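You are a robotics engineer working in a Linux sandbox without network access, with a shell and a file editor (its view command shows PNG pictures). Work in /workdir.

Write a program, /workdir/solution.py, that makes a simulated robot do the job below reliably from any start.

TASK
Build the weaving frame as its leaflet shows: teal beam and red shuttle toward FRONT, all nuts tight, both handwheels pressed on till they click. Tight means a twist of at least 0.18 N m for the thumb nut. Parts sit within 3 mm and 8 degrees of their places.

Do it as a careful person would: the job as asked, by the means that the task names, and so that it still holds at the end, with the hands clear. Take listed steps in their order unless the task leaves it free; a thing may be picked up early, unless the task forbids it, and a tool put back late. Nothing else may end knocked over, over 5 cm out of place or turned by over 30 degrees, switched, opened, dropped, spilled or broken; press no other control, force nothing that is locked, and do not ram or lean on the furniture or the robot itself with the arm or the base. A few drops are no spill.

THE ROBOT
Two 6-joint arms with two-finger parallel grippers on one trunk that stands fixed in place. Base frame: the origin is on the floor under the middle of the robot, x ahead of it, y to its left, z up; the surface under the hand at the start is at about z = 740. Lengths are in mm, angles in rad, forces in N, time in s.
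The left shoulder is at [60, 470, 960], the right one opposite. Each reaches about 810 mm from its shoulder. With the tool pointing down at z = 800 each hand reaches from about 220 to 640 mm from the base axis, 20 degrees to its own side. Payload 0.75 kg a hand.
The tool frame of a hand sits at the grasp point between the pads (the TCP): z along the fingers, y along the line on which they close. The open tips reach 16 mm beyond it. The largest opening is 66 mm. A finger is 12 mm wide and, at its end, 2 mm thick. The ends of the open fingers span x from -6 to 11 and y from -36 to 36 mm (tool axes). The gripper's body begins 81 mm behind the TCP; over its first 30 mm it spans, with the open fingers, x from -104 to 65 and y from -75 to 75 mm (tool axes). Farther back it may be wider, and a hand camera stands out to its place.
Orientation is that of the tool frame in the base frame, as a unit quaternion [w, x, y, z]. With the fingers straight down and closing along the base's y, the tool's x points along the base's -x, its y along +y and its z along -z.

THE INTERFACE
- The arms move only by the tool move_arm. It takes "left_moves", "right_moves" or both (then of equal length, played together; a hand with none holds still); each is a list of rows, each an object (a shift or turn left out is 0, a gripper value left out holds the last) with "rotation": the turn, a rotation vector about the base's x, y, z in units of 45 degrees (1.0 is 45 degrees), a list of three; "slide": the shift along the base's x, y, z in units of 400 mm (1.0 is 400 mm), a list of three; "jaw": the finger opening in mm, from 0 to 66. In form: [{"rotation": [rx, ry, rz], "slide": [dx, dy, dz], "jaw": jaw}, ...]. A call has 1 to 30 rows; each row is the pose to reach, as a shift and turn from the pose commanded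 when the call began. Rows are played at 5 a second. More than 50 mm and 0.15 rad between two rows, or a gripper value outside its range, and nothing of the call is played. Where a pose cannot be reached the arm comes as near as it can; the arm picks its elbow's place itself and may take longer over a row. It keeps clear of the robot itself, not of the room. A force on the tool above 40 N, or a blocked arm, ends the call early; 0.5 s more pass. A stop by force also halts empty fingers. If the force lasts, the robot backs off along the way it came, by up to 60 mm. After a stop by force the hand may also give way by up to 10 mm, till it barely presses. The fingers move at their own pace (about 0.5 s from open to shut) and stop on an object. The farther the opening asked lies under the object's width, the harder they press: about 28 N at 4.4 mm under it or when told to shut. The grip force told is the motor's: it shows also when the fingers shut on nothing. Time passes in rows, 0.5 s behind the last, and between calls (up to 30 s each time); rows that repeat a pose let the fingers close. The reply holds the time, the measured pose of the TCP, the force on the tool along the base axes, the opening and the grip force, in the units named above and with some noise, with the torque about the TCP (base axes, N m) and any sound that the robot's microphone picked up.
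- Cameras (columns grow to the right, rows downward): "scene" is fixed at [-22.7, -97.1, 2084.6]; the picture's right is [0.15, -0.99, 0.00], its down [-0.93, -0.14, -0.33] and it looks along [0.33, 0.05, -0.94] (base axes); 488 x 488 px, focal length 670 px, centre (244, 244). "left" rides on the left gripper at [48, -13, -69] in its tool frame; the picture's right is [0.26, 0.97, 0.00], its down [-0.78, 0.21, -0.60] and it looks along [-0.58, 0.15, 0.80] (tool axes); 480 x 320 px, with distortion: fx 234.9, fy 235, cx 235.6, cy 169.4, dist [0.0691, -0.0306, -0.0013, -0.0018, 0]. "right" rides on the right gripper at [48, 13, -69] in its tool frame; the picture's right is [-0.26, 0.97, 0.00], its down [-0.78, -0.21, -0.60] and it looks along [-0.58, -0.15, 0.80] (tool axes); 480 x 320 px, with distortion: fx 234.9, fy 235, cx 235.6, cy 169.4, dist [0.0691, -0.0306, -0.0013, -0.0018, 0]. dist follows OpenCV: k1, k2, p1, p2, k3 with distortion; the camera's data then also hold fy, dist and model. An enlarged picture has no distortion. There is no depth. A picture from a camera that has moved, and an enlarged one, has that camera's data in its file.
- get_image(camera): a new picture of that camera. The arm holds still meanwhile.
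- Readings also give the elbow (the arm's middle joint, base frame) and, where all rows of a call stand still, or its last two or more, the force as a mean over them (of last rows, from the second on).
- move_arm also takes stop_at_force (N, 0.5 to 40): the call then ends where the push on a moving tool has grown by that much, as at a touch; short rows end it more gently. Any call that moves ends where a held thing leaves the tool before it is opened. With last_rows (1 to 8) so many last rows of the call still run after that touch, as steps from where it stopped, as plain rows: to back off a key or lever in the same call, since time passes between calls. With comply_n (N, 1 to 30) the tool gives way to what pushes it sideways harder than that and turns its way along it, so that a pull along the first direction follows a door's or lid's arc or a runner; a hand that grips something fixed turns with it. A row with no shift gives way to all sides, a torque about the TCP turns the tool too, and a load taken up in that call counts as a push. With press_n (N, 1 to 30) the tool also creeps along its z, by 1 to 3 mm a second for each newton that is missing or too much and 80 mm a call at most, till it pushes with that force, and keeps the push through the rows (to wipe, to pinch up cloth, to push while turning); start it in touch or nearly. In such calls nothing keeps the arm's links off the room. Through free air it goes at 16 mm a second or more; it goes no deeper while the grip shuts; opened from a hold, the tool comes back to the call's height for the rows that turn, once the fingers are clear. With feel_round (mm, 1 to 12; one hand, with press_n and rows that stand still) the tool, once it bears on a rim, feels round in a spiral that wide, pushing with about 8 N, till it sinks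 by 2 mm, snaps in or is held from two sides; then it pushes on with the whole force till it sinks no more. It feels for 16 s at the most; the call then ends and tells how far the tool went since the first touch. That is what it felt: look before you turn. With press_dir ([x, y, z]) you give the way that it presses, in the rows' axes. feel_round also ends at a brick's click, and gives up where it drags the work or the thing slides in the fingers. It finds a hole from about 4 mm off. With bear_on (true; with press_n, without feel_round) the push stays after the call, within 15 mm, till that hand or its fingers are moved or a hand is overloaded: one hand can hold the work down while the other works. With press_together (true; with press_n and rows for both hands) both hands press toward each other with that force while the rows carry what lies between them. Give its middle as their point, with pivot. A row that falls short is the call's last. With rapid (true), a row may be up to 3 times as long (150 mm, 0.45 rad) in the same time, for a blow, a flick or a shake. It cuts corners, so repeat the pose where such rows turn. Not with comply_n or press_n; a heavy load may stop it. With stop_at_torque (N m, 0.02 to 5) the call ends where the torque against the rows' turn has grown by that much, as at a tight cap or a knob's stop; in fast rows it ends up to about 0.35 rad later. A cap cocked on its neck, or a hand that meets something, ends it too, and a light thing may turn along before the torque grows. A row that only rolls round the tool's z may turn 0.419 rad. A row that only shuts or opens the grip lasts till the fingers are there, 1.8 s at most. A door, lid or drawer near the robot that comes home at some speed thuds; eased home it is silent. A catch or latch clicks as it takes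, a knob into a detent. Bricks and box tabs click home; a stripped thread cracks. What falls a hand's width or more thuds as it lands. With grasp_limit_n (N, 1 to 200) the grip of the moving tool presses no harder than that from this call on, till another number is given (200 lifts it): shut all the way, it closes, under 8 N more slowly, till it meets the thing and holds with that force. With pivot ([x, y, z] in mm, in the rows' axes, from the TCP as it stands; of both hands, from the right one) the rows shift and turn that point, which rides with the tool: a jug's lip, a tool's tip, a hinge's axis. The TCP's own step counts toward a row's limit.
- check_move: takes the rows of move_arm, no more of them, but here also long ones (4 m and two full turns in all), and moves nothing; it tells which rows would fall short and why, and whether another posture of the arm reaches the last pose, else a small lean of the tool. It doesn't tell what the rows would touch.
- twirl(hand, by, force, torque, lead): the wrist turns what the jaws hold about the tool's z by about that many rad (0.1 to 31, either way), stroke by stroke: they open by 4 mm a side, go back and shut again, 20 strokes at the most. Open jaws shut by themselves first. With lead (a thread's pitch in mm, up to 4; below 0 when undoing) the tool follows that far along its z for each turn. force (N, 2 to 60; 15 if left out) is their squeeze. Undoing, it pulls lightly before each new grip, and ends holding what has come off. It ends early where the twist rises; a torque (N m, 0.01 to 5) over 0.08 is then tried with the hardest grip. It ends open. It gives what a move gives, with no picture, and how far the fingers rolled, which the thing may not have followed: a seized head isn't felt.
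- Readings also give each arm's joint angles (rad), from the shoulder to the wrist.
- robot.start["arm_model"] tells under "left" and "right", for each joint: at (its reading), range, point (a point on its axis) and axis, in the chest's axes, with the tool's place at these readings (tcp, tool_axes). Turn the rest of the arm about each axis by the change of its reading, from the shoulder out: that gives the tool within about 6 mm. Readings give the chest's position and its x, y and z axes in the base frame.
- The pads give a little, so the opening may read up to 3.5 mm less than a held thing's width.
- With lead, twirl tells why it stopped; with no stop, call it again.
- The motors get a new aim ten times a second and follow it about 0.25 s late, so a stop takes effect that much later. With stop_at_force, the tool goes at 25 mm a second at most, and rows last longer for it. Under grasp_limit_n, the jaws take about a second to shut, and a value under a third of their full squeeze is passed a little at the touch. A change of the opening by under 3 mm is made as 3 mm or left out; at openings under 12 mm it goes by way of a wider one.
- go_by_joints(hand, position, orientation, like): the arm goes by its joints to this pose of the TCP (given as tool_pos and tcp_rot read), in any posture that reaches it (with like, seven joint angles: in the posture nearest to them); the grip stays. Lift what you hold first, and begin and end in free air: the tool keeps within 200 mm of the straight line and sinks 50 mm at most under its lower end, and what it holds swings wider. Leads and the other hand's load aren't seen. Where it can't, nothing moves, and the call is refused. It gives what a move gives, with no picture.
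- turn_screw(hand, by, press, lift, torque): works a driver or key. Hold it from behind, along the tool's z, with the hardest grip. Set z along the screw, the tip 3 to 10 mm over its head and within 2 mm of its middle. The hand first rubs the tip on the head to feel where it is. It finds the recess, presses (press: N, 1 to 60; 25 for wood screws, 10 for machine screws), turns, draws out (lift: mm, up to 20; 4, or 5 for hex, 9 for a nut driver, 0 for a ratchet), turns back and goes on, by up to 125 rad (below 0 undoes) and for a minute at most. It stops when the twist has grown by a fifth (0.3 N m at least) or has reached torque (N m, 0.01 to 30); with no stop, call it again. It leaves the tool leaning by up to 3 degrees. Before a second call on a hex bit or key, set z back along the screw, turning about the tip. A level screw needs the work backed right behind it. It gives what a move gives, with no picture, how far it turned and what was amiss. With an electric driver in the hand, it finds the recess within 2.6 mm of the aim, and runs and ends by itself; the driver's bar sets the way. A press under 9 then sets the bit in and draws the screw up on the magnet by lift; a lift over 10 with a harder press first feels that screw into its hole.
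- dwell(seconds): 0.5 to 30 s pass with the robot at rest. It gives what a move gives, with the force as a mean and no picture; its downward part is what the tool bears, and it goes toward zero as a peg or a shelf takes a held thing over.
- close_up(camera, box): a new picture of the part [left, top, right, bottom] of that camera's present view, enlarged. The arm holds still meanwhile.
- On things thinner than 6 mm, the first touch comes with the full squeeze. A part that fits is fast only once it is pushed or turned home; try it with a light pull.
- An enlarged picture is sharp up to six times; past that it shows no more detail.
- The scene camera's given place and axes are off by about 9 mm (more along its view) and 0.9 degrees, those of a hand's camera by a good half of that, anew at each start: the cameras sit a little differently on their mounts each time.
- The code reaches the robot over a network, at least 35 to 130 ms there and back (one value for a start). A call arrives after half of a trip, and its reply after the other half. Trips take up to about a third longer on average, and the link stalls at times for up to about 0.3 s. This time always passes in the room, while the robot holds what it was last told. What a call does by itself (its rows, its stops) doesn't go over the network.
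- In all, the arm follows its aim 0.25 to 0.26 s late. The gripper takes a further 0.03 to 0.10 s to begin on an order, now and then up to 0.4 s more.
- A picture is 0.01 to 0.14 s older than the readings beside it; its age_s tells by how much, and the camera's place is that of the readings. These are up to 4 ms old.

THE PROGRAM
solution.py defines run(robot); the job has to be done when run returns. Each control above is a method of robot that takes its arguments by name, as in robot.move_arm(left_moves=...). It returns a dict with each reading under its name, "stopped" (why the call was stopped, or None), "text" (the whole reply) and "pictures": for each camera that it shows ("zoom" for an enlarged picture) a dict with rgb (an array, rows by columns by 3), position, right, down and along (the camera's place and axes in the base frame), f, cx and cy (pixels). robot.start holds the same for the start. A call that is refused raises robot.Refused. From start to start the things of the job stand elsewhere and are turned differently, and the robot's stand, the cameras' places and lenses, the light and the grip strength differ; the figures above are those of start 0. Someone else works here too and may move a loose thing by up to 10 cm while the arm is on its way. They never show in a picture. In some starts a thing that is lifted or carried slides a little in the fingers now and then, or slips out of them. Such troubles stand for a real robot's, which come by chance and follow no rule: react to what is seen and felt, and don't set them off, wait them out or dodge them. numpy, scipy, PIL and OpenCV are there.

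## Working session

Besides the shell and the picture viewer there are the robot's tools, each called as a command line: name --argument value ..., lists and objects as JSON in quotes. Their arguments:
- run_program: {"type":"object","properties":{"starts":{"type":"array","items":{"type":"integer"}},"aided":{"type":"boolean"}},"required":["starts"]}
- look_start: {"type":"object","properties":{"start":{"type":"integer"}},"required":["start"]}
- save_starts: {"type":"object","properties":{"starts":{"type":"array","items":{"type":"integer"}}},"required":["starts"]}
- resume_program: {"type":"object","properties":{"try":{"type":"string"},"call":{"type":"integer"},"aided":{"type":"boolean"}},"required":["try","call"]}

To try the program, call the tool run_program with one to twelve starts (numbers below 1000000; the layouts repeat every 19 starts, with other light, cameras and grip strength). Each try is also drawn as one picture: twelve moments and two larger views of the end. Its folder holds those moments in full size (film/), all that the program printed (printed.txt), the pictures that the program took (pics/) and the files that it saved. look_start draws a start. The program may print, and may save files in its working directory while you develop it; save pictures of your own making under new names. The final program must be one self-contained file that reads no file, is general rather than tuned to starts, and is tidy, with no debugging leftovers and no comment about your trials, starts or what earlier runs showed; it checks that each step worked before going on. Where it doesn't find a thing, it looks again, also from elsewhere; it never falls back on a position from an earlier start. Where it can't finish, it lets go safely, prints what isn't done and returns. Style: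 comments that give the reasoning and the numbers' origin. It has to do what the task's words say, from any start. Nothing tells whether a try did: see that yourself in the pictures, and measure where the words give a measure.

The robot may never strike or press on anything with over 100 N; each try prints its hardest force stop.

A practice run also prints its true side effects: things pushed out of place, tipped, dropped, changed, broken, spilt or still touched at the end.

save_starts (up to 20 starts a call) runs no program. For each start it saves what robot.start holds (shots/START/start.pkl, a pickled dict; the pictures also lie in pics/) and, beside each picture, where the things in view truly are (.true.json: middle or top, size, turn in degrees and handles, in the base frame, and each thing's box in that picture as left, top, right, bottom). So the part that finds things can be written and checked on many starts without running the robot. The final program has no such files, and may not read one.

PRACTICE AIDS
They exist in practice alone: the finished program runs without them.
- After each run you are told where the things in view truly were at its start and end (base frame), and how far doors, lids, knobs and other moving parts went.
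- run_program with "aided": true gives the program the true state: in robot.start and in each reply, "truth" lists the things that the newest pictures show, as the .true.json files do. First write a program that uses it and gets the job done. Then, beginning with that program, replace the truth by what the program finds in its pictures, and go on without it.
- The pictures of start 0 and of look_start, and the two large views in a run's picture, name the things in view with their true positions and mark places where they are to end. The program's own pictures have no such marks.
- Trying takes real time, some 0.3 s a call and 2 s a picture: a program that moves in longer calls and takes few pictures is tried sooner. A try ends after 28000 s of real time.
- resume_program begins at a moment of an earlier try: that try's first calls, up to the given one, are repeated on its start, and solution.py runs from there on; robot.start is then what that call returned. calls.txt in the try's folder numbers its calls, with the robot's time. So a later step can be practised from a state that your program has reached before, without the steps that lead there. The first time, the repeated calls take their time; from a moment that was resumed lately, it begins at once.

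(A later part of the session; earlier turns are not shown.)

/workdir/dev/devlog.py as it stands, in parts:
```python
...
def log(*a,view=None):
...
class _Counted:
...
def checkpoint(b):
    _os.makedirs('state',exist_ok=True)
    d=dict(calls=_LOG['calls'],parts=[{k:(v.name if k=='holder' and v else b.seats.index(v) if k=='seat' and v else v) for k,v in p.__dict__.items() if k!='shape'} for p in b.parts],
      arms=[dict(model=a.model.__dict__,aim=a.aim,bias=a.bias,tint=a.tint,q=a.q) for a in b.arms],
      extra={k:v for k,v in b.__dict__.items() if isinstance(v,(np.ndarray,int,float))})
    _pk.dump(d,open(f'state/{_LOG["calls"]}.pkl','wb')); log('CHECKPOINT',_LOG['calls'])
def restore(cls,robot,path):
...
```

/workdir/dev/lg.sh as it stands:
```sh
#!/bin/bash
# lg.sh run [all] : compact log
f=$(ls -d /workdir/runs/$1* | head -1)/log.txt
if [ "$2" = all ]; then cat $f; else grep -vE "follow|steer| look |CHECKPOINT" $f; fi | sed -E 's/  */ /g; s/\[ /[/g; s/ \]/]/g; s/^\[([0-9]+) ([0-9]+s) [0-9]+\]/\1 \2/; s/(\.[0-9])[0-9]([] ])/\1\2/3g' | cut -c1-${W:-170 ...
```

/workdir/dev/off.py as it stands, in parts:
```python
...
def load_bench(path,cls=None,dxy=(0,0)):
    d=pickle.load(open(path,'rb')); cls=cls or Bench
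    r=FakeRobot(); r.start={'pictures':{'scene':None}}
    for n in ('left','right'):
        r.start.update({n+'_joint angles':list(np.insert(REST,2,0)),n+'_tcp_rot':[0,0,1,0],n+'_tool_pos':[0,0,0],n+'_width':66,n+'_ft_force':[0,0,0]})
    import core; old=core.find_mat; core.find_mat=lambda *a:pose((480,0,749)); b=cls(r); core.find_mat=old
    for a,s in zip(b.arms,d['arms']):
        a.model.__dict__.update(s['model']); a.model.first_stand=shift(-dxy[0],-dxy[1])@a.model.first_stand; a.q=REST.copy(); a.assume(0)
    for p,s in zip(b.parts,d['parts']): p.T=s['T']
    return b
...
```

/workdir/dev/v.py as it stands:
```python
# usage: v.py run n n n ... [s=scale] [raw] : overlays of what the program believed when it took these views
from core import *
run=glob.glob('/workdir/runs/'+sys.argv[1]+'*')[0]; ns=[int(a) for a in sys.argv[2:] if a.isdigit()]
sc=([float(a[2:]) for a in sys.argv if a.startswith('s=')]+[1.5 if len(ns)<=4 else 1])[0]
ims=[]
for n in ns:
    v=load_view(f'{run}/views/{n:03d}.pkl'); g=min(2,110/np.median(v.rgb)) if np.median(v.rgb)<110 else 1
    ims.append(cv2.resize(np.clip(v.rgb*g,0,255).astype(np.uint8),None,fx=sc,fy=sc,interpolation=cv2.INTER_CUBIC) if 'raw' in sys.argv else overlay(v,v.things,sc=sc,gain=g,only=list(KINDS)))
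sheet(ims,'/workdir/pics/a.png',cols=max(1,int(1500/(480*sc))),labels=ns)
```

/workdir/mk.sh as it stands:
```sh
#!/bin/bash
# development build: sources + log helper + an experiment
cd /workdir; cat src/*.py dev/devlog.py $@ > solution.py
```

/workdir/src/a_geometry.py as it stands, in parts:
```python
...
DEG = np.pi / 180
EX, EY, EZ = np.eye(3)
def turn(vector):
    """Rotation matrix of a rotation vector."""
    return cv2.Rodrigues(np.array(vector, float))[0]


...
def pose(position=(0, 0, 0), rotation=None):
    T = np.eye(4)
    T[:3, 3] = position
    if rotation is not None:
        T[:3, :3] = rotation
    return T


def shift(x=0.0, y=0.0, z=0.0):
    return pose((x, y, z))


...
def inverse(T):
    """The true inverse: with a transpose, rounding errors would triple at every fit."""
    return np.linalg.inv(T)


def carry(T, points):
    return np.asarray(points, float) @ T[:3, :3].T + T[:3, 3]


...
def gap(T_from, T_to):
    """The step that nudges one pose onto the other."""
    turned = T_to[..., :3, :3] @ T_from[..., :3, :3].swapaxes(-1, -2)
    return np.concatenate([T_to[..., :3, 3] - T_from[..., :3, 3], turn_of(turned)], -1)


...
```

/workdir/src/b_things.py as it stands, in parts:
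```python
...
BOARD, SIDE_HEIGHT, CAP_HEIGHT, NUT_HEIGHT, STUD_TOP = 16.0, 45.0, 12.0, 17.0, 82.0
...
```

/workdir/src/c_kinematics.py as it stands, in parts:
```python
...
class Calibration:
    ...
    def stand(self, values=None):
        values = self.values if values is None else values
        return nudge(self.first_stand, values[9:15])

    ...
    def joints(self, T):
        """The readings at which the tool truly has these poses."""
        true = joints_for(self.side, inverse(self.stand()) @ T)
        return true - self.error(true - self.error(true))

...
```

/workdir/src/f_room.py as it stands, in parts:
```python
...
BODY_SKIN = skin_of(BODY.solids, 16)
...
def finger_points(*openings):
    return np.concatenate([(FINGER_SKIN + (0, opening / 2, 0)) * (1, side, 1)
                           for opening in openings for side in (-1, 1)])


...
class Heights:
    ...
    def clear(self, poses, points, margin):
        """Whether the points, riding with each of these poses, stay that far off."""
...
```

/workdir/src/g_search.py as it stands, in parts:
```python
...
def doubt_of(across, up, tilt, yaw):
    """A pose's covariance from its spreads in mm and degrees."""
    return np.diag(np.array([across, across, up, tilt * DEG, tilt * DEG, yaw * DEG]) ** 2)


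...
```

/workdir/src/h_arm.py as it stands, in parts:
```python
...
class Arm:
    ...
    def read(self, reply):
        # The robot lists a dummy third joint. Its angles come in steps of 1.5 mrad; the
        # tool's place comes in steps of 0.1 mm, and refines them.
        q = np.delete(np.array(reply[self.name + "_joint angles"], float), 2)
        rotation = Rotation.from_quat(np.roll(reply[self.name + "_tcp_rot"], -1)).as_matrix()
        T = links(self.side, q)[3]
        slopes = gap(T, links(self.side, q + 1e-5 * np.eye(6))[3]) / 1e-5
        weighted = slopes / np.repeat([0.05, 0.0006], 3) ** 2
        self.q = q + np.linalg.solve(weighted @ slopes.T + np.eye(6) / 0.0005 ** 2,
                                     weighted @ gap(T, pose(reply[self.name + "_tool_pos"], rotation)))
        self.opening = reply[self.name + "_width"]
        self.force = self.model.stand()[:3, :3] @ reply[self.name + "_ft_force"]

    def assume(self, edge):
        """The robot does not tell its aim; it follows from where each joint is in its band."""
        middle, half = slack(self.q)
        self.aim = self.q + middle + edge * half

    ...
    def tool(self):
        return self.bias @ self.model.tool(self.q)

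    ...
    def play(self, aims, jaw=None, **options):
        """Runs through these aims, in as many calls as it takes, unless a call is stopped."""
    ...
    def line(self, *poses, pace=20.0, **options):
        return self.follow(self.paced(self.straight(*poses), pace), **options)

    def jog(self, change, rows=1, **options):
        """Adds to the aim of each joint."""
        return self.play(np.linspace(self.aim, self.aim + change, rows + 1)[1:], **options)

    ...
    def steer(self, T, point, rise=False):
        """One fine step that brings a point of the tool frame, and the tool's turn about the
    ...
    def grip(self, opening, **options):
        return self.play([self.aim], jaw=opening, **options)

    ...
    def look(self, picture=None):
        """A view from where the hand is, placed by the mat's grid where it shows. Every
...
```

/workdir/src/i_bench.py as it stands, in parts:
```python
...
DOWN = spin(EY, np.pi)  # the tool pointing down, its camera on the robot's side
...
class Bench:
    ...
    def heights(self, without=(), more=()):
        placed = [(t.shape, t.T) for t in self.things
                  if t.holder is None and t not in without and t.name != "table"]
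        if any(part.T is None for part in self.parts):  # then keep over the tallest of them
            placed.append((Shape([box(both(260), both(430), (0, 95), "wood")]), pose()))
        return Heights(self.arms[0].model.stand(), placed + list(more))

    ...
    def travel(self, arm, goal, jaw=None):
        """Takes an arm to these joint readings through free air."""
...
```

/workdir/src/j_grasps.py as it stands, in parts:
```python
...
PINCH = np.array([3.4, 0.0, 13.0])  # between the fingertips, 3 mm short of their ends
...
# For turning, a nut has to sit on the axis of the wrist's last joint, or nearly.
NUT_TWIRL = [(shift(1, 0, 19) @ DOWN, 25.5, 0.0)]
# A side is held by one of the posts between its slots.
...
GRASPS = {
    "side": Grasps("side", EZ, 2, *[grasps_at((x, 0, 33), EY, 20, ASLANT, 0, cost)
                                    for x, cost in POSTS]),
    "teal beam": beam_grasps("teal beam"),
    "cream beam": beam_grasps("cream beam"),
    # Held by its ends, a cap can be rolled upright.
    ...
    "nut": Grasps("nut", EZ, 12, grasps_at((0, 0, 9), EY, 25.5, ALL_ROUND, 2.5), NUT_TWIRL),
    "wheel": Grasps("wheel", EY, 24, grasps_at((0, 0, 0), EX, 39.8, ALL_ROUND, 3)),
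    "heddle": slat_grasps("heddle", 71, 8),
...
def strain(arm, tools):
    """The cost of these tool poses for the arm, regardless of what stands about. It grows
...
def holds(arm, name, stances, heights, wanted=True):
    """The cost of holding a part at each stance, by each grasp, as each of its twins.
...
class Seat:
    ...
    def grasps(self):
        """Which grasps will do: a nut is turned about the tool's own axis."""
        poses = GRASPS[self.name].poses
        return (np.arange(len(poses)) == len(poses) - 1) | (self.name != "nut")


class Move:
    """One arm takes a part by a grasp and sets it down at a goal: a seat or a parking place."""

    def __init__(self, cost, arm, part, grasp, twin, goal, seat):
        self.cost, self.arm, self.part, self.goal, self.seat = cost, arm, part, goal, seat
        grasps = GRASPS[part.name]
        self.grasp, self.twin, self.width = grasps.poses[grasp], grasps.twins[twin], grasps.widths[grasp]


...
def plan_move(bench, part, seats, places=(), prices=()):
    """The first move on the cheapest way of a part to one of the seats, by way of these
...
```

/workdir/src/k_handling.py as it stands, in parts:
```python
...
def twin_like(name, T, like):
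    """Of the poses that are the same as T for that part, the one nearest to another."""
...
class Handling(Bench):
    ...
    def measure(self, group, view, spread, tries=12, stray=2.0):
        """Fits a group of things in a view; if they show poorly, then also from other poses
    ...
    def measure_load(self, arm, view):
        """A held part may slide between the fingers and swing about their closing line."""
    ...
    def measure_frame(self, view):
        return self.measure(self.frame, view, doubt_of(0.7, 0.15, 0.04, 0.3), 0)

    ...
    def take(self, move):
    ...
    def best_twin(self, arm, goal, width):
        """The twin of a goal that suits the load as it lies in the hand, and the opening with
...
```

```bash
cd /workdir && W=190 dev/lg.sh 029 | grep -v "measure.* tries 0 \(0.[789]\|1\)" | grep -v "reached\|gripped" | head -70; grep twirl runs/029_start8/log.txt | cut -c1-300; tail -3 runs/029_start8/log.txt;  cd dev; n=$(ls ../runs/029_start8/views | wc -l); python v.py 029 $((n-4)) $((n-3)) $((n-1)) $n
```

```text
136 0s MOVE cream beam right 2.3 [66. 0.] [0. -5.35 6.85] [0. 0.2 -0.9]
147 184s peck 0 height 41.89 True [1.22 4.9 -41.8 14.9 0.0 -2.8]
164 199s lowered 15.27 of 15 owed 6.63 [0.3 -1.1 -15.2 11.0 -5.7 -5.3] [-2.2 -1.9 -0.1]
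167 202s lowered 0.36 of 0 owed 0 [0.59 0.8 -0.3 10.7 -2.1 2.4] [-1.5 -3.1 1.5]
168 202s peck 1 height 0.56 False [0.99 -0.3 -0.5 2.3 0. -7.5]
171 205s SEATED cream beam [0.78 -0. 0.48 -3.4 0.0 -10.5]
171 205s MOVE cap left 2.17 [-95. -70.] [7.35 0. 18.1] [0.2 0. -0.9]
184 229s peck 0 height 39.03 False [0.78 -0.3 -39.0 1.7 9.7 -10.4]
203 246s lowered 1.37 of 1 owed 2.23 [-0.4 -0.2 -1.3 -4.3 -26.3 -3.9] [0.0 2.9 5.4]
205 248s lowered 1.37 of 0 owed 3.32 [-0.5 0.0 -1.3 -2.9 -26.0 -3.8] [-0.6 2.7 7.2]
206 248s peck 1 height 1.25 False [-0.06 1.0 -1.2 -2.9 -30.3 -8.7]
209 251s SEATED cap [-0.49 0.79 0.3 -2.1 -1.1 -3.6]
209 251s MOVE cap left 2.17 [95. 70.] [20.65 0. 18.1] [-0.2 0. -0.9]
220 265s peck 0 height 40.13 False [2.06 1.0 -40.1 6.6 -17.9 7.1]
239 282s lowered -1.12 of 1 owed 3.64 [-0.6 -0.1 1.1 -4.7 -20.3 0.9] [-5.5 6.5 2.7]
239 282s lowered -1.12 of 0 owed 0.0 [-0.69 -0.1 1.1 -4.7 -20.3 0.9] [-5.5 6.5 2.7]
240 282s peck 1 height -0.09 False [0. 0.47 0.0 5. 5.1 -11.7]
243 285s measure cap 1 tries 12 0.7 [1.2 0.18 2.59 51.5 -33.5 12.9]
243 285s SEATED cap [-1.2 -0.18 -2.59 -51.5 33.5 -12.9]
243 285s MOVE cap left 2.18 [-95. 70.] [7.35 0. 18.1] [0.2 0. -0.9]
254 302s peck 0 height 39.7 False [2.11 -0.95 -39.7 -5.8 -9.7 6.3]
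273 318s lowered 0.61 of 1 owed 1.58 [-0.3 0.0 -0.6 -4.1 -18.1 0.3] [-0.4 2.9 3.2]
274 319s lowered -0.07 of 0 owed 0.37 [-0.3 -0.0 0.0 -4.9 -18.3 0.4] [-0.7 4.7 4.2]
275 319s peck 1 height -0.26 False [0.38 0.6 0.2 -2.8 -27.9 -5.4]
278 322s SEATED cap [0.11 0.72 0.8 -3.5 0.8 -2.6]
278 322s MOVE nut left 2.27 [-95. 70.] [1. 0. 19.] [0. 0. -1.]
287 335s measure nut 1 tries 12 0.73 [-0.02 -0.4 1.1 -62.9 -41.7 -1.5]
289 338s measure base 8 tries 0 0.67 [0.51 0.2 -0.0 -0.1 -0.0 1.6]
289 338s peck 0 height 28.51 False [1.2 -1.67 -28.5 29.2 7.4 -0.0]
297 345s lowered 8.49 of 8.0 owed 2.87 [0.7 -0.2 -8.4 -10.0 -2.1 -1.9] [-2.0 2.9 1.9]
298 345s measure base 8 tries 0 0.66 [0.31 0.1 0.0 -0.1 0.0 2.9]
298 345s peck 1 height 8.72 False [0.91 -0.0 -8.7 -4.3 -0.6 0.]
299 405s >> twirl None ['fingers rolled: 8.901', 'strokes: 6']
299 405s [-64.08 75.19 100.1] [1.6 -1.7 -0.3] [0.9 0.5 1.4 0.0 1.2 -2.7] 66.0
301 476s >> twirl None ['fingers rolled: 6.109', 'strokes: 3']
301 476s [-60.5 74.68 91.88] [0.1 -0.8 -1.3] [0.9 0.5 1.4 0. 1.2 -2.5] 65.6
303 543s >> twirl None ['fingers rolled: 9.425', 'strokes: 4']
303 543s [-64.6 75.74 95.43] [2.2 -2.5 -0.0] [0.9 0.5 1.5 0.0 1.2 -2.6] 66.0
305 600s >> twirl 'it turns too hard, or the strokes slip, at about 0.17 N m' ['fingers rolled: 1.815', 'strokes: 3', 'stopped: it turns too hard, or the strokes slip, at about 0.17 N m']
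305 600s [-64.35 65.15 90.5] [-0.8 0.3 -0.5] [0.9 0.5 1.4 0.0 1.2 -0.6] 66.0
[299 405s 391]    >> twirl None ['fingers rolled: 8.901', 'strokes: 6']
[301 476s 489]    >> twirl None ['fingers rolled: 6.109', 'strokes: 3']
[303 543s 594]    >> twirl None ['fingers rolled: 9.425', 'strokes: 4']
[305 600s 677]    >> twirl 'it turns too hard, or the strokes slip, at about 0.17 N m' ['fingers rolled: 1.815', 'strokes: 3', 'stopped: it turns too hard, or the strokes slip, at about 0.17 N m']
[305 600s 677]    >> twirl 'it turns too hard, or the strokes slip, at about 0.17 N m' ['fingers rolled: 1.815', 'strokes: 3', 'stopped: it turns too hard, or the strokes slip, at about 0.17 N m']
[305 600s 677] [-64.35  65.15  90.52] [-0.8   0.3  -0.59] [ 0.98  0.59  1.45  0.01  1.22 -0.69] 66.0
[306 600s 678] #28 look left True [ 0.4  0.   0.1  1.1  2.5 -0.2] 1
```

View /workdir/pics/a.png

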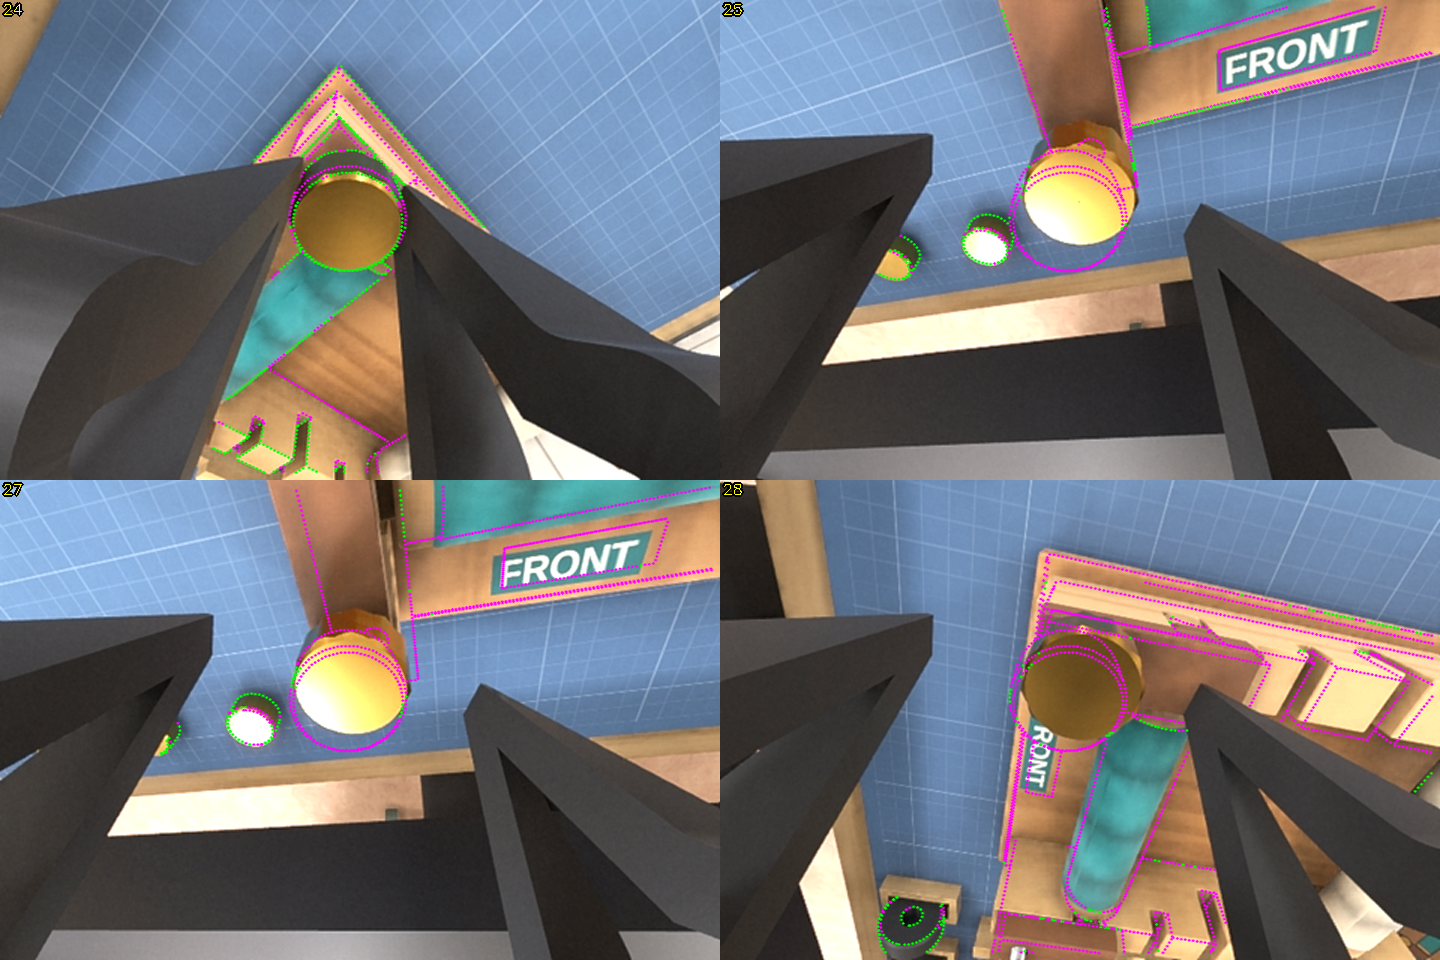

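```bash
cd /workdir && python - <<'E'
p='src/h_arm.py'; s=open(p).read()
s=s.replace('''        self.force = self.model.stand()[:3, :3] @ reply[self.name + "_ft_force"]
''','''        self.force, self.torque = (self.model.stand()[:3, :3] @ reply[self.name + key]
                                   for key in ("_ft_force", "_wrist_torque"))
''')
open(p,'w').write(s)
E
cat > dev/e26.py <<'E'
def tr(b):
    t=[x for x in _LOG['last'].get('truth',[]) if 'nut' in str(x.get('name',x))]
    t=[x for x in t if max(x.get('middle',[0,0,0])[2],0)>800]
    log('  truth',[(x['middle'],x.get('turn_deg',x.get('turn'))) for x in t] if t else str(_LOG['last'].get('truth'))[:300])
def run(robot):
    b=restore(Handling,_Counted(robot),'/workdir/runs/029_start8/state/298.pkl')
    arm=b.arms[0]; nut=arm.load; E5=np.eye(6)[5]*arm.side
    seat=b.seats[[k for k,s in enumerate(b.seats) if s.name=='nut' and s.T[0,3]<0 and s.T[1,3]>0][0]]
    G=NUT_TWIRL[0][0]; h=8.0
    for k in range(9):
        q0=arm.q.copy(); by=arm.side*arm.q[5]+2.7
        rep=arm.jog(-by*E5,rows=int(by/0.4)+1,stop_at_torque=0.15)
        rolled=arm.side*(q0-arm.q)[5]
        log('stroke',k,rolled,'T',arm.torque,'F',arm.force,(inverse(b.base.T@seat.T)@arm.tool)[:3,3],arm.opening)
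        if rep['stopped']:
            for j in range(10):
                q0=arm.q.copy(); arm.jog(-0.03*E5); log('   slow',arm.side*(q0-arm.q)[5]*1000,arm.torque)
            b.look(arm); tr(b); break
        arm.grip(40)
        if arm.load: nut.T,nut.holder,arm.load=nut.world,None,None
        by=2.7-arm.side*arm.q[5]; arm.jog(by*E5,rows=int(by/0.4)+1)
        log('  back',arm.torque,(inverse(b.base.T@seat.T)@arm.tool)[:3,3])
        h=max(h-rolled/2/np.pi*2,0); nut.T=b.base.T@shift(z=h)@seat.T
        v=b.look(arm); tr(b); b.measure_frame(v); nut.T=b.base.T@shift(z=h)@seat.T
        b.measure([nut],v,doubt_of(0.7,3,0.3,0.3),0); h=(inverse(b.base.T@seat.T)@nut.T)[2,3]; log('  h',h)
        goal=twin_like('nut',b.base.T@shift(z=h)@seat.T,arm.tool@inverse(G))@G
        for j in range(3):
            if np.linalg.norm(gap(arm.tool@pose(PINCH),goal@pose(PINCH))[:3])<0.8: break
            arm.steer(goal,PINCH)
        arm.grip(0)
    arm.grip(40); b.look(arm); tr(b)
E
./mk.sh dev/e26.py
```

```text
(no output)
```

resume_program --try "029_start8" --call 298 --aided true

```text
start 8: the program ran to its end; ended at 450 s after 73 calls; force stops 0; side effects: none; picture: runs/030_start8/film.png
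truly, at the start (base frame, mm): frame base middle [415.0, 20.0, 790.0], turned -90.0 degrees; frame side middle [420.0, 175.0, 771.0], turned -91.0 degrees; frame side middle [420.0, 237.0, 771.0], turned -89.0 degrees; teal cloth beam middle [407.0, -232.0, 771.0], turned 0.0 degrees; cream warp beam middle [473.0, -232.0, 771.0], turned 0.0 degrees; bearing cap middle [320.0, 298.0, 760.0], turned -103.0 degrees; bearing cap middle [505.0, 404.0, 750.0], turned 76.0 degrees; bearing cap middle [397.0, 361.0, 760.0], turned 168.0 degrees; bearing cap middle [523.0, 290.0, 759.0], turned -51.0 degrees; heddle middle [528.0, -225.0, 796.0], turned -90.0 degrees; shed stick middle [352.0, -225.0, 773.0], turned -90.0 degrees; red stick shuttle middle [305.0, -225.0, 773.0], turned -90.0 degrees; handwheel middle [246.0, -130.0, 772.0], turned -161.0 degrees; handwheel middle [246.0, -200.0, 772.0], turned -161.0 degrees; thumb nut middle [255.0, 290.0, 757.0], turned -90.0 degrees; thumb nut middle [255.0, 228.0, 757.0], turned -90.0 degrees
truly, at the end (base frame, mm): frame base middle [415.0, 20.0, 790.0], turned -90.0 degrees; frame side middle [415.0, -51.0, 787.0], turned -90.0 degrees; frame side middle [416.0, 90.0, 787.0], turned -90.0 degrees; teal cloth beam middle [349.0, 13.0, 796.0], turned -9.0 degrees; cream warp beam middle [481.0, 12.0, 796.0], turned -3.0 degrees; bearing cap middle [335.0, -50.0, 813.0], turned 90.0 degrees; bearing cap middle [505.0, 404.0, 750.0], turned 76.0 degrees; bearing cap middle [336.0, 91.0, 813.0], turned 92.0 degrees; bearing cap middle [496.0, 89.0, 813.0], turned -88.0 degrees; heddle middle [528.0, -225.0, 796.0], turned -90.0 degrees; shed stick middle [352.0, -225.0, 773.0], turned -90.0 degrees; red stick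 shuttle middle [305.0, -225.0, 773.0], turned -90.0 degrees; handwheel middle [246.0, -130.0, 772.0], turned -161.0 degrees; handwheel middle [246.0, -200.0, 772.0], turned -161.0 degrees; thumb nut middle [255.0, 290.0, 757.0], turned -90.0 degrees; thumb nut middle [255.0, 228.0, 757.0], turned -90.0 degrees
```

```bash
cd /workdir && grep -v "steer\|look\|measure base" runs/030_start8/log.txt | sed -E 's/  */ /g' | cut -c1-200 | head -70
```

```text
[299 347s 270] stroke 0 2.6 T [-0.07 -0.07 0.03] F [-3.39 4.19 2.73] [ 0.25 -0.77 25.42] 24.8
[301 352s 276] back [-0.02 -0.01 0.02] [ 0.03 -0.34 23.05]
[302 352s 276] truth [{'name': 'frame base', 'centre': [415.0, 19.0, 790.0], 'size': [172.0, 230.0, 82.0], 'yaw': -90.0, 'tilt': 0, 'foot_top_z': [749.0, 831.0]}, {'name': 'frame side', 'centre': [414
[302 352s 276] measure nut 1 tries 0 0.77 [-0.09 -0.63 -1.32 0.6 0.06 0.04]
[302 352s 276] h 5.85
[307 360s 296] stroke 1 5.39 T [-0.12 -0.1 0.07] F [-1.5 1.8 0.51] [-0.45 -2.22 21.71] 24.5
[309 365s 301] back [-0.02 -0.01 -0.03] [ 0.37 -0.22 21.31]
[310 365s 301] truth [{'name': 'frame base', 'centre': [414.0, 19.0, 790.0], 'size': [172.0, 230.0, 82.0], 'yaw': -89.0, 'tilt': 0, 'foot_top_z': [749.0, 831.0]}, {'name': 'frame side', 'centre': [414
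[310 365s 301] measure nut 1 tries 0 0.76 [-0.16 -0.56 0.6 0.46 0.2 0.06]
[310 365s 301] h 4.74
[315 372s 317] stroke 2 5.38 T [-0.06 -0.12 0.06] F [-1.11 3.5 -0.19] [ 1.53 0.39 19.54] 24.5
[317 376s 322] back [-0.03 -0.02 -0.05] [ 1.74 0.53 20.74]
[318 376s 322] truth [{'name': 'frame base', 'centre': [415.0, 19.0, 790.0], 'size': [172.0, 230.0, 82.0], 'yaw': -90.0, 'tilt': 0, 'foot_top_z': [749.0, 831.0]}, {'name': 'frame side', 'centre': [414
[318 376s 322] measure nut 1 tries 0 0.75 [-0.11 -0.5 0.81 0.59 0.24 0.03]
[318 376s 322] h 3.83
[323 384s 340] stroke 3 5.39 T [-0.01 -0.01 0.05] F [-0.3 1.1 0.9] [ 0.98 -0.81 19.15] 24.5
[325 388s 344] back [ 0.02 0.02 -0.02] [ 0.21 -0.79 19.97]
[326 388s 345] truth [{'name': 'frame base', 'centre': [415.0, 19.0, 790.0], 'size': [172.0, 230.0, 82.0], 'yaw': -90.0, 'tilt': 0, 'foot_top_z': [749.0, 831.0]}, {'name': 'frame side', 'centre': [414
[326 388s 345] measure nut 1 tries 0 0.74 [-0.21 -0.43 0.72 0.59 0.14 -0.01]
[326 388s 345] h 2.84
[331 396s 364] stroke 4 5.38 T [-0.18 -0.07 0.12] F [-0.5 1.4 0.51] [ 1.35 -0.18 18.81] 24.5
[333 400s 369] back [ 0.04 0. -0.03] [ 1.29 1.08 19.59]
[334 400s 369] truth [{'name': 'frame base', 'centre': [415.0, 20.0, 790.0], 'size': [172.0, 230.0, 82.0], 'yaw': -90.0, 'tilt': 0, 'foot_top_z': [749.0, 831.0]}, {'name': 'frame side', 'centre': [414
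[334 400s 369] measure nut 1 tries 0 0.75 [-0.14 -0.31 0.91 0.33 0.16 0.01]
[334 400s 369] h 2.04
[339 408s 389] stroke 5 5.38 T [-0.09 -0.07 0.06] F [-1.91 3.5 -0.08] [ 0.11 -2.45 18.71] 24.5
[341 412s 393] back [-0.06 0.01 -0.01] [ 0.46 -1.59 19.8 ]
[342 412s 394] truth [{'name': 'frame base', 'centre': [414.0, 19.0, 790.0], 'size': [172.0, 230.0, 82.0], 'yaw': -90.0, 'tilt': 0, 'foot_top_z': [749.0, 831.0]}, {'name': 'frame side', 'centre': [414
[342 412s 394] measure nut 1 tries 0 0.77 [-0.2 -0.31 0.84 0.28 0.12 -0.02]
[342 412s 394] h 1.16
[344 418s 413] stroke 6 5.38 T [-0.06 -0.05 0.08] F [-2. 2.79 0.52] [ 0.62 -0.63 17.74] 24.5
[346 422s 420] back [ 0.01 0.04 -0.03] [ 0.52 -0.88 19.53]
[347 422s 420] truth [{'name': 'frame base', 'centre': [415.0, 19.0, 790.0], 'size': [172.0, 230.0, 82.0], 'yaw': -90.0, 'tilt': 0, 'foot_top_z': [749.0, 831.0]}, {'name': 'frame side', 'centre': [414
[347 422s 420] measure nut 1 tries 0 0.77 [-0.27 -0.67 0.33 0.84 0.19 -0.01]
[347 422s 420] h 0.33
[350 429s 442] stroke 7 5.39 T [-0.06 -0.02 0.07] F [-0.81 3.5 -0.09] [ 1.81 -0.87 19.39] 24.5
[352 434s 447] back [ 0.05 -0.01 -0.05] [ 1.13 0.4 19.21]
[353 434s 447] truth [{'name': 'frame base', 'centre': [415.0, 20.0, 790.0], 'size': [172.0, 230.0, 82.0], 'yaw': -90.0, 'tilt': 0, 'foot_top_z': [749.0, 831.0]}, {'name': 'frame side', 'centre': [414
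[353 434s 447] measure nut 1 tries 0 0.76 [-0.2 -0.51 -0.27 0.37 0.05 -0.02]
[353 434s 447] h -0.27
[358 439s 467] >> move_arm 'stopped in row 3 (left hand): the torque grew by the amount asked; the commanded pose is now the measured one' ["left joints allow a turn about the tool's z of: [4.887, -1.
[358 439s 467] stroke 8 0.74 T [-0.21 -0.14 -0.17] F [-0.63 3.11 -3.49] [-0.14 -2.7 16.74] 24.8
[359 440s 471] slow 7.63 [-0.13 -0.38 0.09]
[360 441s 475] slow 27.68 [-0.22 -0.37 0.22]
[361 441s 479] slow 31.61 [-0.17 -0.33 0.24]
[362 442s 483] slow 26.01 [-0.24 -0.41 0.25]
[363 443s 488] slow 29.79 [-0.18 -0.35 0.23]
[364 444s 492] slow 32.96 [-0.14 -0.32 0.28]
[365 445s 496] slow 29.4 [-0.14 -0.31 0.22]
[366 446s 501] slow 31.66 [-0.07 -0.29 0.22]
[367 447s 505] slow 30.34 [-0.09 -0.27 0.2 ]
[368 447s 509] slow 28.05 [-0.26 -0.3 0.26]
[369 447s 510] truth [{'name': 'frame base', 'centre': [415.0, 20.0, 790.0], 'size': [172.0, 230.0, 82.0], 'yaw': -90.0, 'tilt': 0, 'foot_top_z': [749.0, 831.0]}, {'name': 'frame side', 'centre': [415
[371 449s 518] truth [{'name': 'frame base', 'centre': [415.0, 20.0, 790.0], 'size': [172.0, 230.0, 82.0], 'yaw': -90.0, 'tilt': 0, 'foot_top_z': [749.0, 831.0]}, {'name': 'frame side', 'centre': [415
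```

```bash
cd /workdir && ls runs/030_start8/pics | tail -3; cat > dev/e27.py <<'E'
def tr(b):
    t=[x for x in _LOG['last'].get('truth',[]) if 'nut' in x['name'] and x['centre'][2]>800]
    log('  truth',t)
def slow(arm,n=9,d=0.03):
    E5=np.eye(6)[5]*arm.side; T=[];W=[]
    for j in range(n):
        arm.jog(-d*E5); T.append(arm.torque[2]); W.append(arm.opening)
    return np.array(T),np.array(W)
def run(robot):
    b=restore(Handling,_Counted(robot),'/workdir/runs/029_start8/state/298.pkl')
    arm=b.arms[0]; nut=arm.load; E5=np.eye(6)[5]*arm.side
    arm.read(robot.start); arm.assume(0)
    seat=b.seats[[k for k,s in enumerate(b.seats) if s.name=='nut' and s.T[0,3]<0 and s.T[1,3]>0][0]]
    nut.T,nut.holder,arm.load=b.base.T@seat.T,None,None
    v=b.look(arm); b.measure_frame(v); tr(b)
    log('free',*slow(arm,5))
    for x,z in ((1,19),(1,22),(1,25),(1,28),(-3,24),(4,24)):
        G=shift(x,0,z)@DOWN
        goal=twin_like('nut',b.base.T@seat.T,arm.tool@inverse(G))@G
        arm.line(shift(z=6)@goal)
        for j in range(6):
            if j and np.linalg.norm(gap(arm.tool@pose(PINCH),goal@pose(PINCH))[:3])<0.8: break
            arm.steer(goal,PINCH)
        arm.grip(0)
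        T,W=slow(arm)
        log('grip',x,z,(inverse(arm.tool)@b.base.T@seat.T)[:3,3],'T',T,T[3:].mean(),'W',W[[0,-1]],W.max(),_LOG['last']['left_finger_force'],arm.force)
        arm.grip(40); b.look(arm); tr(b)
E
./mk.sh dev/e27.py
```

```text
419_zoom.png
421_zoom.json
421_zoom.png
```

resume_program --try "030_start8" --call 371 --aided true

```text
start 8: the program ran to its end; ended at 538 s after 107 calls; force stops 0; side effects: none; picture: runs/031_start8/film.png
truly, at the start (base frame, mm): frame base middle [415.0, 20.0, 790.0], turned -90.0 degrees; frame side middle [420.0, 175.0, 771.0], turned -91.0 degrees; frame side middle [420.0, 237.0, 771.0], turned -89.0 degrees; teal cloth beam middle [407.0, -232.0, 771.0], turned 0.0 degrees; cream warp beam middle [473.0, -232.0, 771.0], turned 0.0 degrees; bearing cap middle [320.0, 298.0, 760.0], turned -103.0 degrees; bearing cap middle [505.0, 404.0, 750.0], turned 76.0 degrees; bearing cap middle [397.0, 361.0, 760.0], turned 168.0 degrees; bearing cap middle [523.0, 290.0, 759.0], turned -51.0 degrees; heddle middle [528.0, -225.0, 796.0], turned -90.0 degrees; shed stick middle [352.0, -225.0, 773.0], turned -90.0 degrees; red stick shuttle middle [305.0, -225.0, 773.0], turned -90.0 degrees; handwheel middle [246.0, -130.0, 772.0], turned -161.0 degrees; handwheel middle [246.0, -200.0, 772.0], turned -161.0 degrees; thumb nut middle [255.0, 290.0, 757.0], turned -90.0 degrees; thumb nut middle [255.0, 228.0, 757.0], turned -90.0 degrees
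truly, at the end (base frame, mm): frame base middle [416.0, 19.0, 790.0], turned -90.0 degrees; frame side middle [415.0, -51.0, 787.0], turned -90.0 degrees; frame side middle [416.0, 89.0, 787.0], turned -90.0 degrees; teal cloth beam middle [349.0, 12.0, 796.0], turned -10.0 degrees; cream warp beam middle [482.0, 12.0, 796.0], turned -4.0 degrees; bearing cap middle [335.0, -51.0, 813.0], turned 90.0 degrees; bearing cap middle [505.0, 404.0, 750.0], turned 76.0 degrees; bearing cap middle [336.0, 90.0, 813.0], turned 92.0 degrees; bearing cap middle [496.0, 88.0, 813.0], turned -88.0 degrees; heddle middle [528.0, -225.0, 796.0], turned -90.0 degrees; shed stick middle [352.0, -225.0, 773.0], turned -90.0 degrees; red stick shuttle middle [305.0, -225.0, 773.0], turned -90.0 degrees; handwheel middle [246.0, -130.0, 772.0], turned -161.0 degrees; handwheel middle [246.0, -200.0, 772.0], turned -161.0 degrees; thumb nut middle [255.0, 228.0, 757.0], turned -90.0 degrees; thumb nut middle [255.0, 166.0, 757.0], turned -90.0 degrees
```

```bash
cd /workdir && grep "grip\|free\|truth\|>>" runs/031_start8/log.txt | sed -E 's/  */ /g' | cut -c1-240 | head -30
```

```text
[299 0s 250] truth []
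[304 454s 253] free [0.04 0.11 0.06 0.08 0. ] [40.1 40.1 40.1 40.1 40.1]
[321 469s 291] grip 1 19 [ 1.19 -0.31 17.24] T [0.24 0.24 0.15 0.17 0.12 0.09 0.04 0.11 0.1 ] 0.1 W [24.8 24.5] 24.8 33.1 [ 1.64 -1.2 5.69]
[323 470s 295] truth []
[337 482s 336] grip 1 22 [-0.35 0.72 21.99] T [0.2 0.33 0.31 0.35 0.37 0.44 0.43 0.47 0.37] 0.41 W [24.5 24.5] 24.5 32.7 [-3.59 3.09 2.03]
[339 483s 341] truth []
[353 496s 375] grip 1 25 [ 1.45 0.15 24.22] T [0.4 0.33 0.37 0.28 0.22 0.3 0.23 0.09 0.11] 0.21 W [24.8 25.2] 25.2 32.6 [ 0.19 0.2 -0.8 ]
[355 497s 377] truth []
[372 511s 414] grip 1 28 [ 0.43 0.27 26.33] T [0.16 0.06 0.02 0.03 0.15 0.18 0.34 0.36 0.42] 0.25 W [24.8 24.5] 24.8 32.6 [-2.68 2.29 4.12]
[374 512s 418] truth []
[387 523s 450] grip -3 24 [-6.71 -0.02 23.28] T [0.26 0.26 0.22 0.04 0.01 0.09 0.07 0.1 0.21] 0.09 W [24.5 22.8] 24.5 33.0 [-3.16 4.79 7.73]
[389 525s 455] truth []
[403 537s 491] grip 4 24 [ 4.71 -0.47 23.47] T [0.14 0.14 0.13 0.11 0.03 0.14 0.2 0.23 0.36] 0.18 W [25.2 24.5] 25.2 32.6 [-3. 2.19 0.62]
[405 538s 494] truth []
```

```bash
cd /workdir && sed -i 's/NUT_TWIRL = \[(shift(1, 0, 19)/NUT_TWIRL = [(shift(1, 0, 21.5)/' src/j_grasps.py && python - <<'E'
p='/workdir/src/j_grasps.py'; s=open(p).read()
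old=s[s.index('        """Which grasps will do'):s.index('class Move:')]
new='''        """Which grasps will do: a nut is turned about the tool's own axis, and a wheel is
        pushed from behind."""
        poses = GRASPS[self.name].poses
        if self.name == "nut":
            return np.arange(len(poses)) == len(poses) - 1
        return (poses[:, 1, 2] > 0.6) | (self.name != "wheel")


'''
s=s.replace(old,new); open(p,'w').write(s)
E
cat > dev/e28.py <<'E'
def tr(b,key='wheel'):
    log('  truth',[(x['name'][:9],x['centre'],x.get('tilt')) for x in _LOG['last'].get('truth',[]) if key in x['name'] or 'base' in x['name'] or 'teal' in x['name']])
def poke_poses(point,leans,toward):
    out=[]
    for lean,az,roll in itertools.product(leans,range(-60,61,15),range(0,360,30)):
        d=turn(EZ*az*DEG)@toward
        R=turn(np.cross(-EZ,d)*lean*DEG)@turn(EZ*roll*DEG)@DOWN[:3,:3]
        out.append(pose(point-R@np.array([3.4,0,16]),R))
    return np.array(out)
def run(robot):
    b=restore(Handling,_Counted(robot),'/workdir/runs/029_start8/state/298.pkl')
    L,R=b.arms; nut=L.load
    L.read(robot.start); L.assume(0)
    seat=[s for s in b.seats if s.name=='nut' and s.T[0,3]<0 and s.T[1,3]>0][0]
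    nut.T,nut.holder,L.load=b.base.T@seat.T,None,None; seat.part,nut.seat=nut,seat
    L.line(shift(z=45)@L.tool); b.measure_frame(b.look(L))
    seat=[s for s in b.seats if s.name=='wheel' and s.T[0,3]<0][0]
    m=min([plan_move(b,p,[seat]) for p in b.parts if p.name=='wheel'],key=lambda m:m.cost); log('MOVE',m.arm.name,m.cost,m.grasp[:3,2],m.grasp[:3,0])
    b.take(m); w=m.part
    goal,opening=b.best_twin(R,b.base.T@shift(y=-25)@seat.T,m.width)
    b.travel(R,R.model.joints(goal@inverse(w.T)))
    v=b.look(R); b.measure_load(R,v); b.measure_frame(v); tr(b)
    P=poke_poses(carry(b.base.T,(-30,15,BOARD)),(0,15,30),-EY)
    h=b.heights(); cost=strain(L,P); ok=h.clear(shift(z=4)@P,np.r_[BODY_SKIN,finger_points(0)],3.5)
    ro=carry(R.tool,BODY_SKIN); dist=np.array([np.linalg.norm(carry(T,BODY_SKIN[::4])[:,None]-ro[::4],axis=2).min() for T in P])
    cost=np.where(ok&(dist>50),cost,np.inf); T=P[cost.argmin()]; log('poke',cost.min(),T[:3,2],dist[cost.argmin()])
    b.travel(L,L.model.joints(shift(z=60)@T),0); L.line(shift(z=4)@T,pace=12)
    checkpoint(b)
    rep=L.play([L.aim]*12,press_n=25,press_dir=[0,0,-1],bear_on=True); log(rep['text'].replace('\n','|')[-500:]); log(L.force,L.torque,gap(L.tool,T)*[1,1,1,1e3,1e3,1e3])
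    v=b.look(R); b.measure_load(R,v); b.measure_frame(v)
    goal=twin_like('wheel',b.base.T@seat.T,w.world)
    for y in (-20,-17,-16,-16):
        R.steer(b.base.T@shift(y=y)@inverse(b.base.T)@goal@inverse(w.T),w.T[:3,3],rise=True)
    v=b.look(R); b.measure_load(R,v); log('off',gap(goal,w.world)*[1,1,1,1e3,1e3,1e3],L.force); tr(b)
    checkpoint(b)
    d=R.model.stand()[:3,:3].T@b.base.T[:3,1]
    rep=R.play([R.aim]*5,press_n=25,press_dir=list(d),feel_round=3); log([l for l in rep['text'].splitlines() if not l.startswith(('left_','right_','chest'))]); log(R.force,R.torque,L.force,R.opening,gap(goal,w.world)*[1,1,1,1e3,1e3,1e3])
    v=b.look(R); tr(b)
    b.measure([w],v,doubt_of(4,4,5,5)); log('off',gap(goal,w.world)*[1,1,1,1e3,1e3,1e3]); b.measure_frame(v)
E
./mk.sh dev/e28.py
```

```text
(no output)
```

resume_program --try "030_start8" --call 371 --aided true

```text
start 8: the program crashed; ended at 451 s after 2 calls; force stops 0; side effects: none; picture: runs/032_start8/film.png
truly, at the start (base frame, mm): frame base middle [415.0, 20.0, 790.0], turned -90.0 degrees; frame side middle [420.0, 175.0, 771.0], turned -91.0 degrees; frame side middle [420.0, 237.0, 771.0], turned -89.0 degrees; teal cloth beam middle [407.0, -232.0, 771.0], turned 0.0 degrees; cream warp beam middle [473.0, -232.0, 771.0], turned 0.0 degrees; bearing cap middle [320.0, 298.0, 760.0], turned -103.0 degrees; bearing cap middle [505.0, 404.0, 750.0], turned 76.0 degrees; bearing cap middle [397.0, 361.0, 760.0], turned 168.0 degrees; bearing cap middle [523.0, 290.0, 759.0], turned -51.0 degrees; heddle middle [528.0, -225.0, 796.0], turned -90.0 degrees; shed stick middle [352.0, -225.0, 773.0], turned -90.0 degrees; red stick shuttle middle [305.0, -225.0, 773.0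], turned -90.0 degrees; handwheel middle [246.0, -130.0, 772.0], turned -161.0 degrees; handwheel middle [246.0, -200.0, 772.0], turned -161.0 degrees; thumb nut middle [255.0, 290.0, 757.0], turned -90.0 degrees; thumb nut middle [255.0, 228.0, 757.0], turned -90.0 degrees
truly, at the end (base frame, mm): frame base middle [415.0, 20.0, 790.0], turned -90.0 degrees; frame side middle [415.0, -51.0, 787.0], turned -90.0 degrees; frame side middle [416.0, 90.0, 787.0], turned -90.0 degrees; teal cloth beam middle [349.0, 13.0, 796.0], turned -9.0 degrees; cream warp beam middle [481.0, 12.0, 796.0], turned -3.0 degrees; bearing cap middle [335.0, -50.0, 813.0], turned 90.0 degrees; bearing cap middle [505.0, 404.0, 750.0], turned 76.0 degrees; bearing cap middle [336.0, 91.0, 813.0], turned 92.0 degrees; bearing cap middle [496.0, 89.0, 813.0], turned -88.0 degrees; heddle middle [528.0, -225.0, 796.0], turned -90.0 degrees; shed stick middle [352.0, -225.0, 773.0], turned -90.0 degrees; red stick shuttle middle [305.0, -225.0, 773.0], turned -90.0 degrees; handwheel middle [246.0, -130.0, 772.0], turned -161.0 degrees; handwheel middle [246.0, -200.0, 772.0], turned -161.0 degrees; thumb nut middle [255.0, 290.0, 757.0], turned -90.0 degrees; thumb nut middle [255.0, 228.0, 757.0], turned -90.0 degrees
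Traceback (most recent call last):
  File "solution.py", line 2094, in run
    b.take(m); w=m.part
    ~~~~~~^^^
  File "solution.py", line 1933, in take
    self.travel(arm, arm.model.joints(backed_off(part.T @ move.grasp, HOVER)), opening)
    ~~~~~~~~~~~^^^^^^^^^^^^^^^^^^^^^^^^^^^^^^^^^^^^^^^^^^^^^^^^^^^^^^^^^^^^^^^^^^^^^^^^
  File "solution.py", line 1496, in travel
    raise Trouble(f"no free way for the {arm.name} arm")
<run_path>.Trouble: no free way for the left arm
```

```bash
cd /workdir && sed -i 's/grasps_at((0, 0, 0), EX, 39.8, ALL_ROUND, 3))/grasps_at((0, -1, -2), EX, 39.8, ALL_ROUND))/' src/j_grasps.py && cat >> dev/off.py <<'E'
def load_full(path,cls):
    b=load_bench(path,cls); d=pickle.load(open(path,'rb'))
    for a,s in zip(b.arms,d['arms']): a.q=s['q']; a.bias=s['bias']
    for p,s in zip(b.parts,d['parts']):
        if s['holder']: p.holder=[a for a in b.arms if a.name==s['holder']][0]; p.holder.load=p
        if s['seat'] is not None: p.seat=b.seats[s['seat']]; p.seat.part=p
    return b
E
cd dev && cat > t41.py <<'E'
from off import *
b=load_full('/workdir/runs/029_start8/state/298.pkl',Handling)
L,R=b.arms; nut=L.load; nut.T,nut.holder,L.load=nut.world,None,None
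for seat in [s for s in b.seats if s.name=='wheel']:
  for p in b.parts:
    if p.name=='wheel':
        h=b.heights([p]); t=holds(R,'wheel',[p.T],h)[0].min(1); s=holds(R,'wheel',[b.base.T@seat.T],h)[0].min(1)
        P=GRASPS['wheel'].poses
        print(p.T[:3,3].round(),p.T[:3,1].round(2),[(P[g,:3,2].round(2)[1:].tolist(),round(t[g],1),round(s[g],1)) for g in range(len(P)) if seat.grasps[g] and np.isfinite(min(t[g],s[g]))])
E
python t41.py | sed 's/np.float64//g'
```

```text
Traceback (most recent call last):
  File "/workdir/dev/t41.py", line 2, in <module>
    b=load_full('/workdir/runs/029_start8/state/298.pkl',Handling)
  File "/workdir/dev/off.py", line 20, in load_full
    b=load_bench(path,cls); d=pickle.load(open(path,'rb'))
  File "/workdir/dev/off.py", line 9, in load_bench
    import core; old=core.find_mat; core.find_mat=lambda *a:pose((480,0,749)); b=cls(r); core.find_mat=old
                                                                                 ~~~^^^
  File "/workdir/src/k_handling.py", line 31, in __init__
    super().__init__(robot)
    ~~~~~~~~~~~~~~~~^^^^^^^
  File "/workdir/src/i_bench.py", line 15, in __init__
    self.arms = [Arm(robot, name, inverse(mat)) for name in ("left", "right")]
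                 ~~~^^^^^^^^^^^^^^^^^^^^^^^^^^^
  File "/workdir/src/h_arm.py", line 35, in __init__
    self.read(robot.start)
    ~~~~~~~~~^^^^^^^^^^^^^
  File "/workdir/src/h_arm.py", line 49, in read
    self.force, self.torque = (self.model.stand()[:3, :3] @ reply[self.name + key]
    ^^^^^^^^^^^^^^^^^^^^^^^
  File "/workdir/src/h_arm.py", line 49, in <genexpr>
    self.force, self.torque = (self.model.stand()[:3, :3] @ reply[self.name + key]
                                                            ~~~~~^^^^^^^^^^^^^^^^^
KeyError: 'left_wrist_torque'
```

```bash
cd /workdir/dev && sed -i "s/n+'_ft_force':\[0,0,0\]/n+'_ft_force':[0,0,0],n+'_wrist_torque':[0,0,0]/" off.py && python t41.py | sed 's/np.float64//g'
```

```text
[-134. -150.   23.] [-0.    1.   -0.02] [([0.71, -0.71], (inf), (1.6)), ([0.71, 0.71], (inf), (1.6))]
[-134. -220.   23.] [0.02 1.   0.  ] [([0.71, -0.71], (inf), (1.6)), ([0.71, 0.71], (inf), (1.6))]
[-134. -150.   23.] [-0.    1.   -0.02] [([0.71, -0.71], (inf), (0.8)), ([0.71, -0.71], (inf), (1.7)), ([0.71, 0.71], (inf), (1.6)), ([0.71, 0.71], (inf), (0.8))]
[-134. -220.   23.] [0.02 1.   0.  ] [([0.71, -0.71], (inf), (0.8)), ([0.71, -0.71], (inf), (1.7)), ([0.71, 0.71], (inf), (1.6)), ([0.71, 0.71], (inf), (0.8))]
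```

```bash
cd /workdir && sed -i 's/return (poses\[:, 1, 2\] > 0.6) | (self.name != "wheel")/return (poses[:, 1, 2] > 0.2) | (self.name != "wheel")/' src/j_grasps.py && cd dev && python t41.py | sed 's/np.float64//g' | head -2 | cut -c1-600; cd ..; ./mk.sh dev/e28.py
```

```text
[-134. -150.   23.] [-0.    1.   -0.02] [([0.26, -0.97], (0.3), (0.4)), ([0.26, -0.97], (0.5), (1.6)), ([0.5, -0.87], (inf), (0.5)), ([0.5, -0.87], (inf), (1.1)), ([0.71, -0.71], (inf), (1.6)), ([0.71, 0.71], (inf), (1.6)), ([0.5, 0.87], (1.3), (1.1)), ([0.5, 0.87], (0.9), (0.5)), ([0.26, 0.97], (0.5), (1.6)), ([0.26, 0.97], (0.2), (0.4))]
[-134. -220.   23.] [0.02 1.   0.  ] [([0.26, -0.97], (0.6), (0.4)), ([0.26, -0.97], (0.8), (1.6)), ([0.5, -0.87], (inf), (0.5)), ([0.5, -0.87], (1.2), (1.1)), ([0.71, -0.71], (inf), (1.6)), ([0.71, 0.71], (inf), (1.6)), ([0.5, 0.87], (1.1), (1.1)), ([0.5, 0.87], (0.6), (0.5)), ([0.26, 0.97], (0.7), (1.6)), ([0.26, 0.97], (0.5), (0.4))]
```

```bash
cd /workdir && sed -i 's/grasps_at((0, -1, -2), EX, 39.8, ALL_ROUND))/grasps_at((0, -1, -2), EX, 39.8, range(-90, 91, 15)))/' src/j_grasps.py && ./mk.sh dev/e28.py
```

```text
(no output)
```

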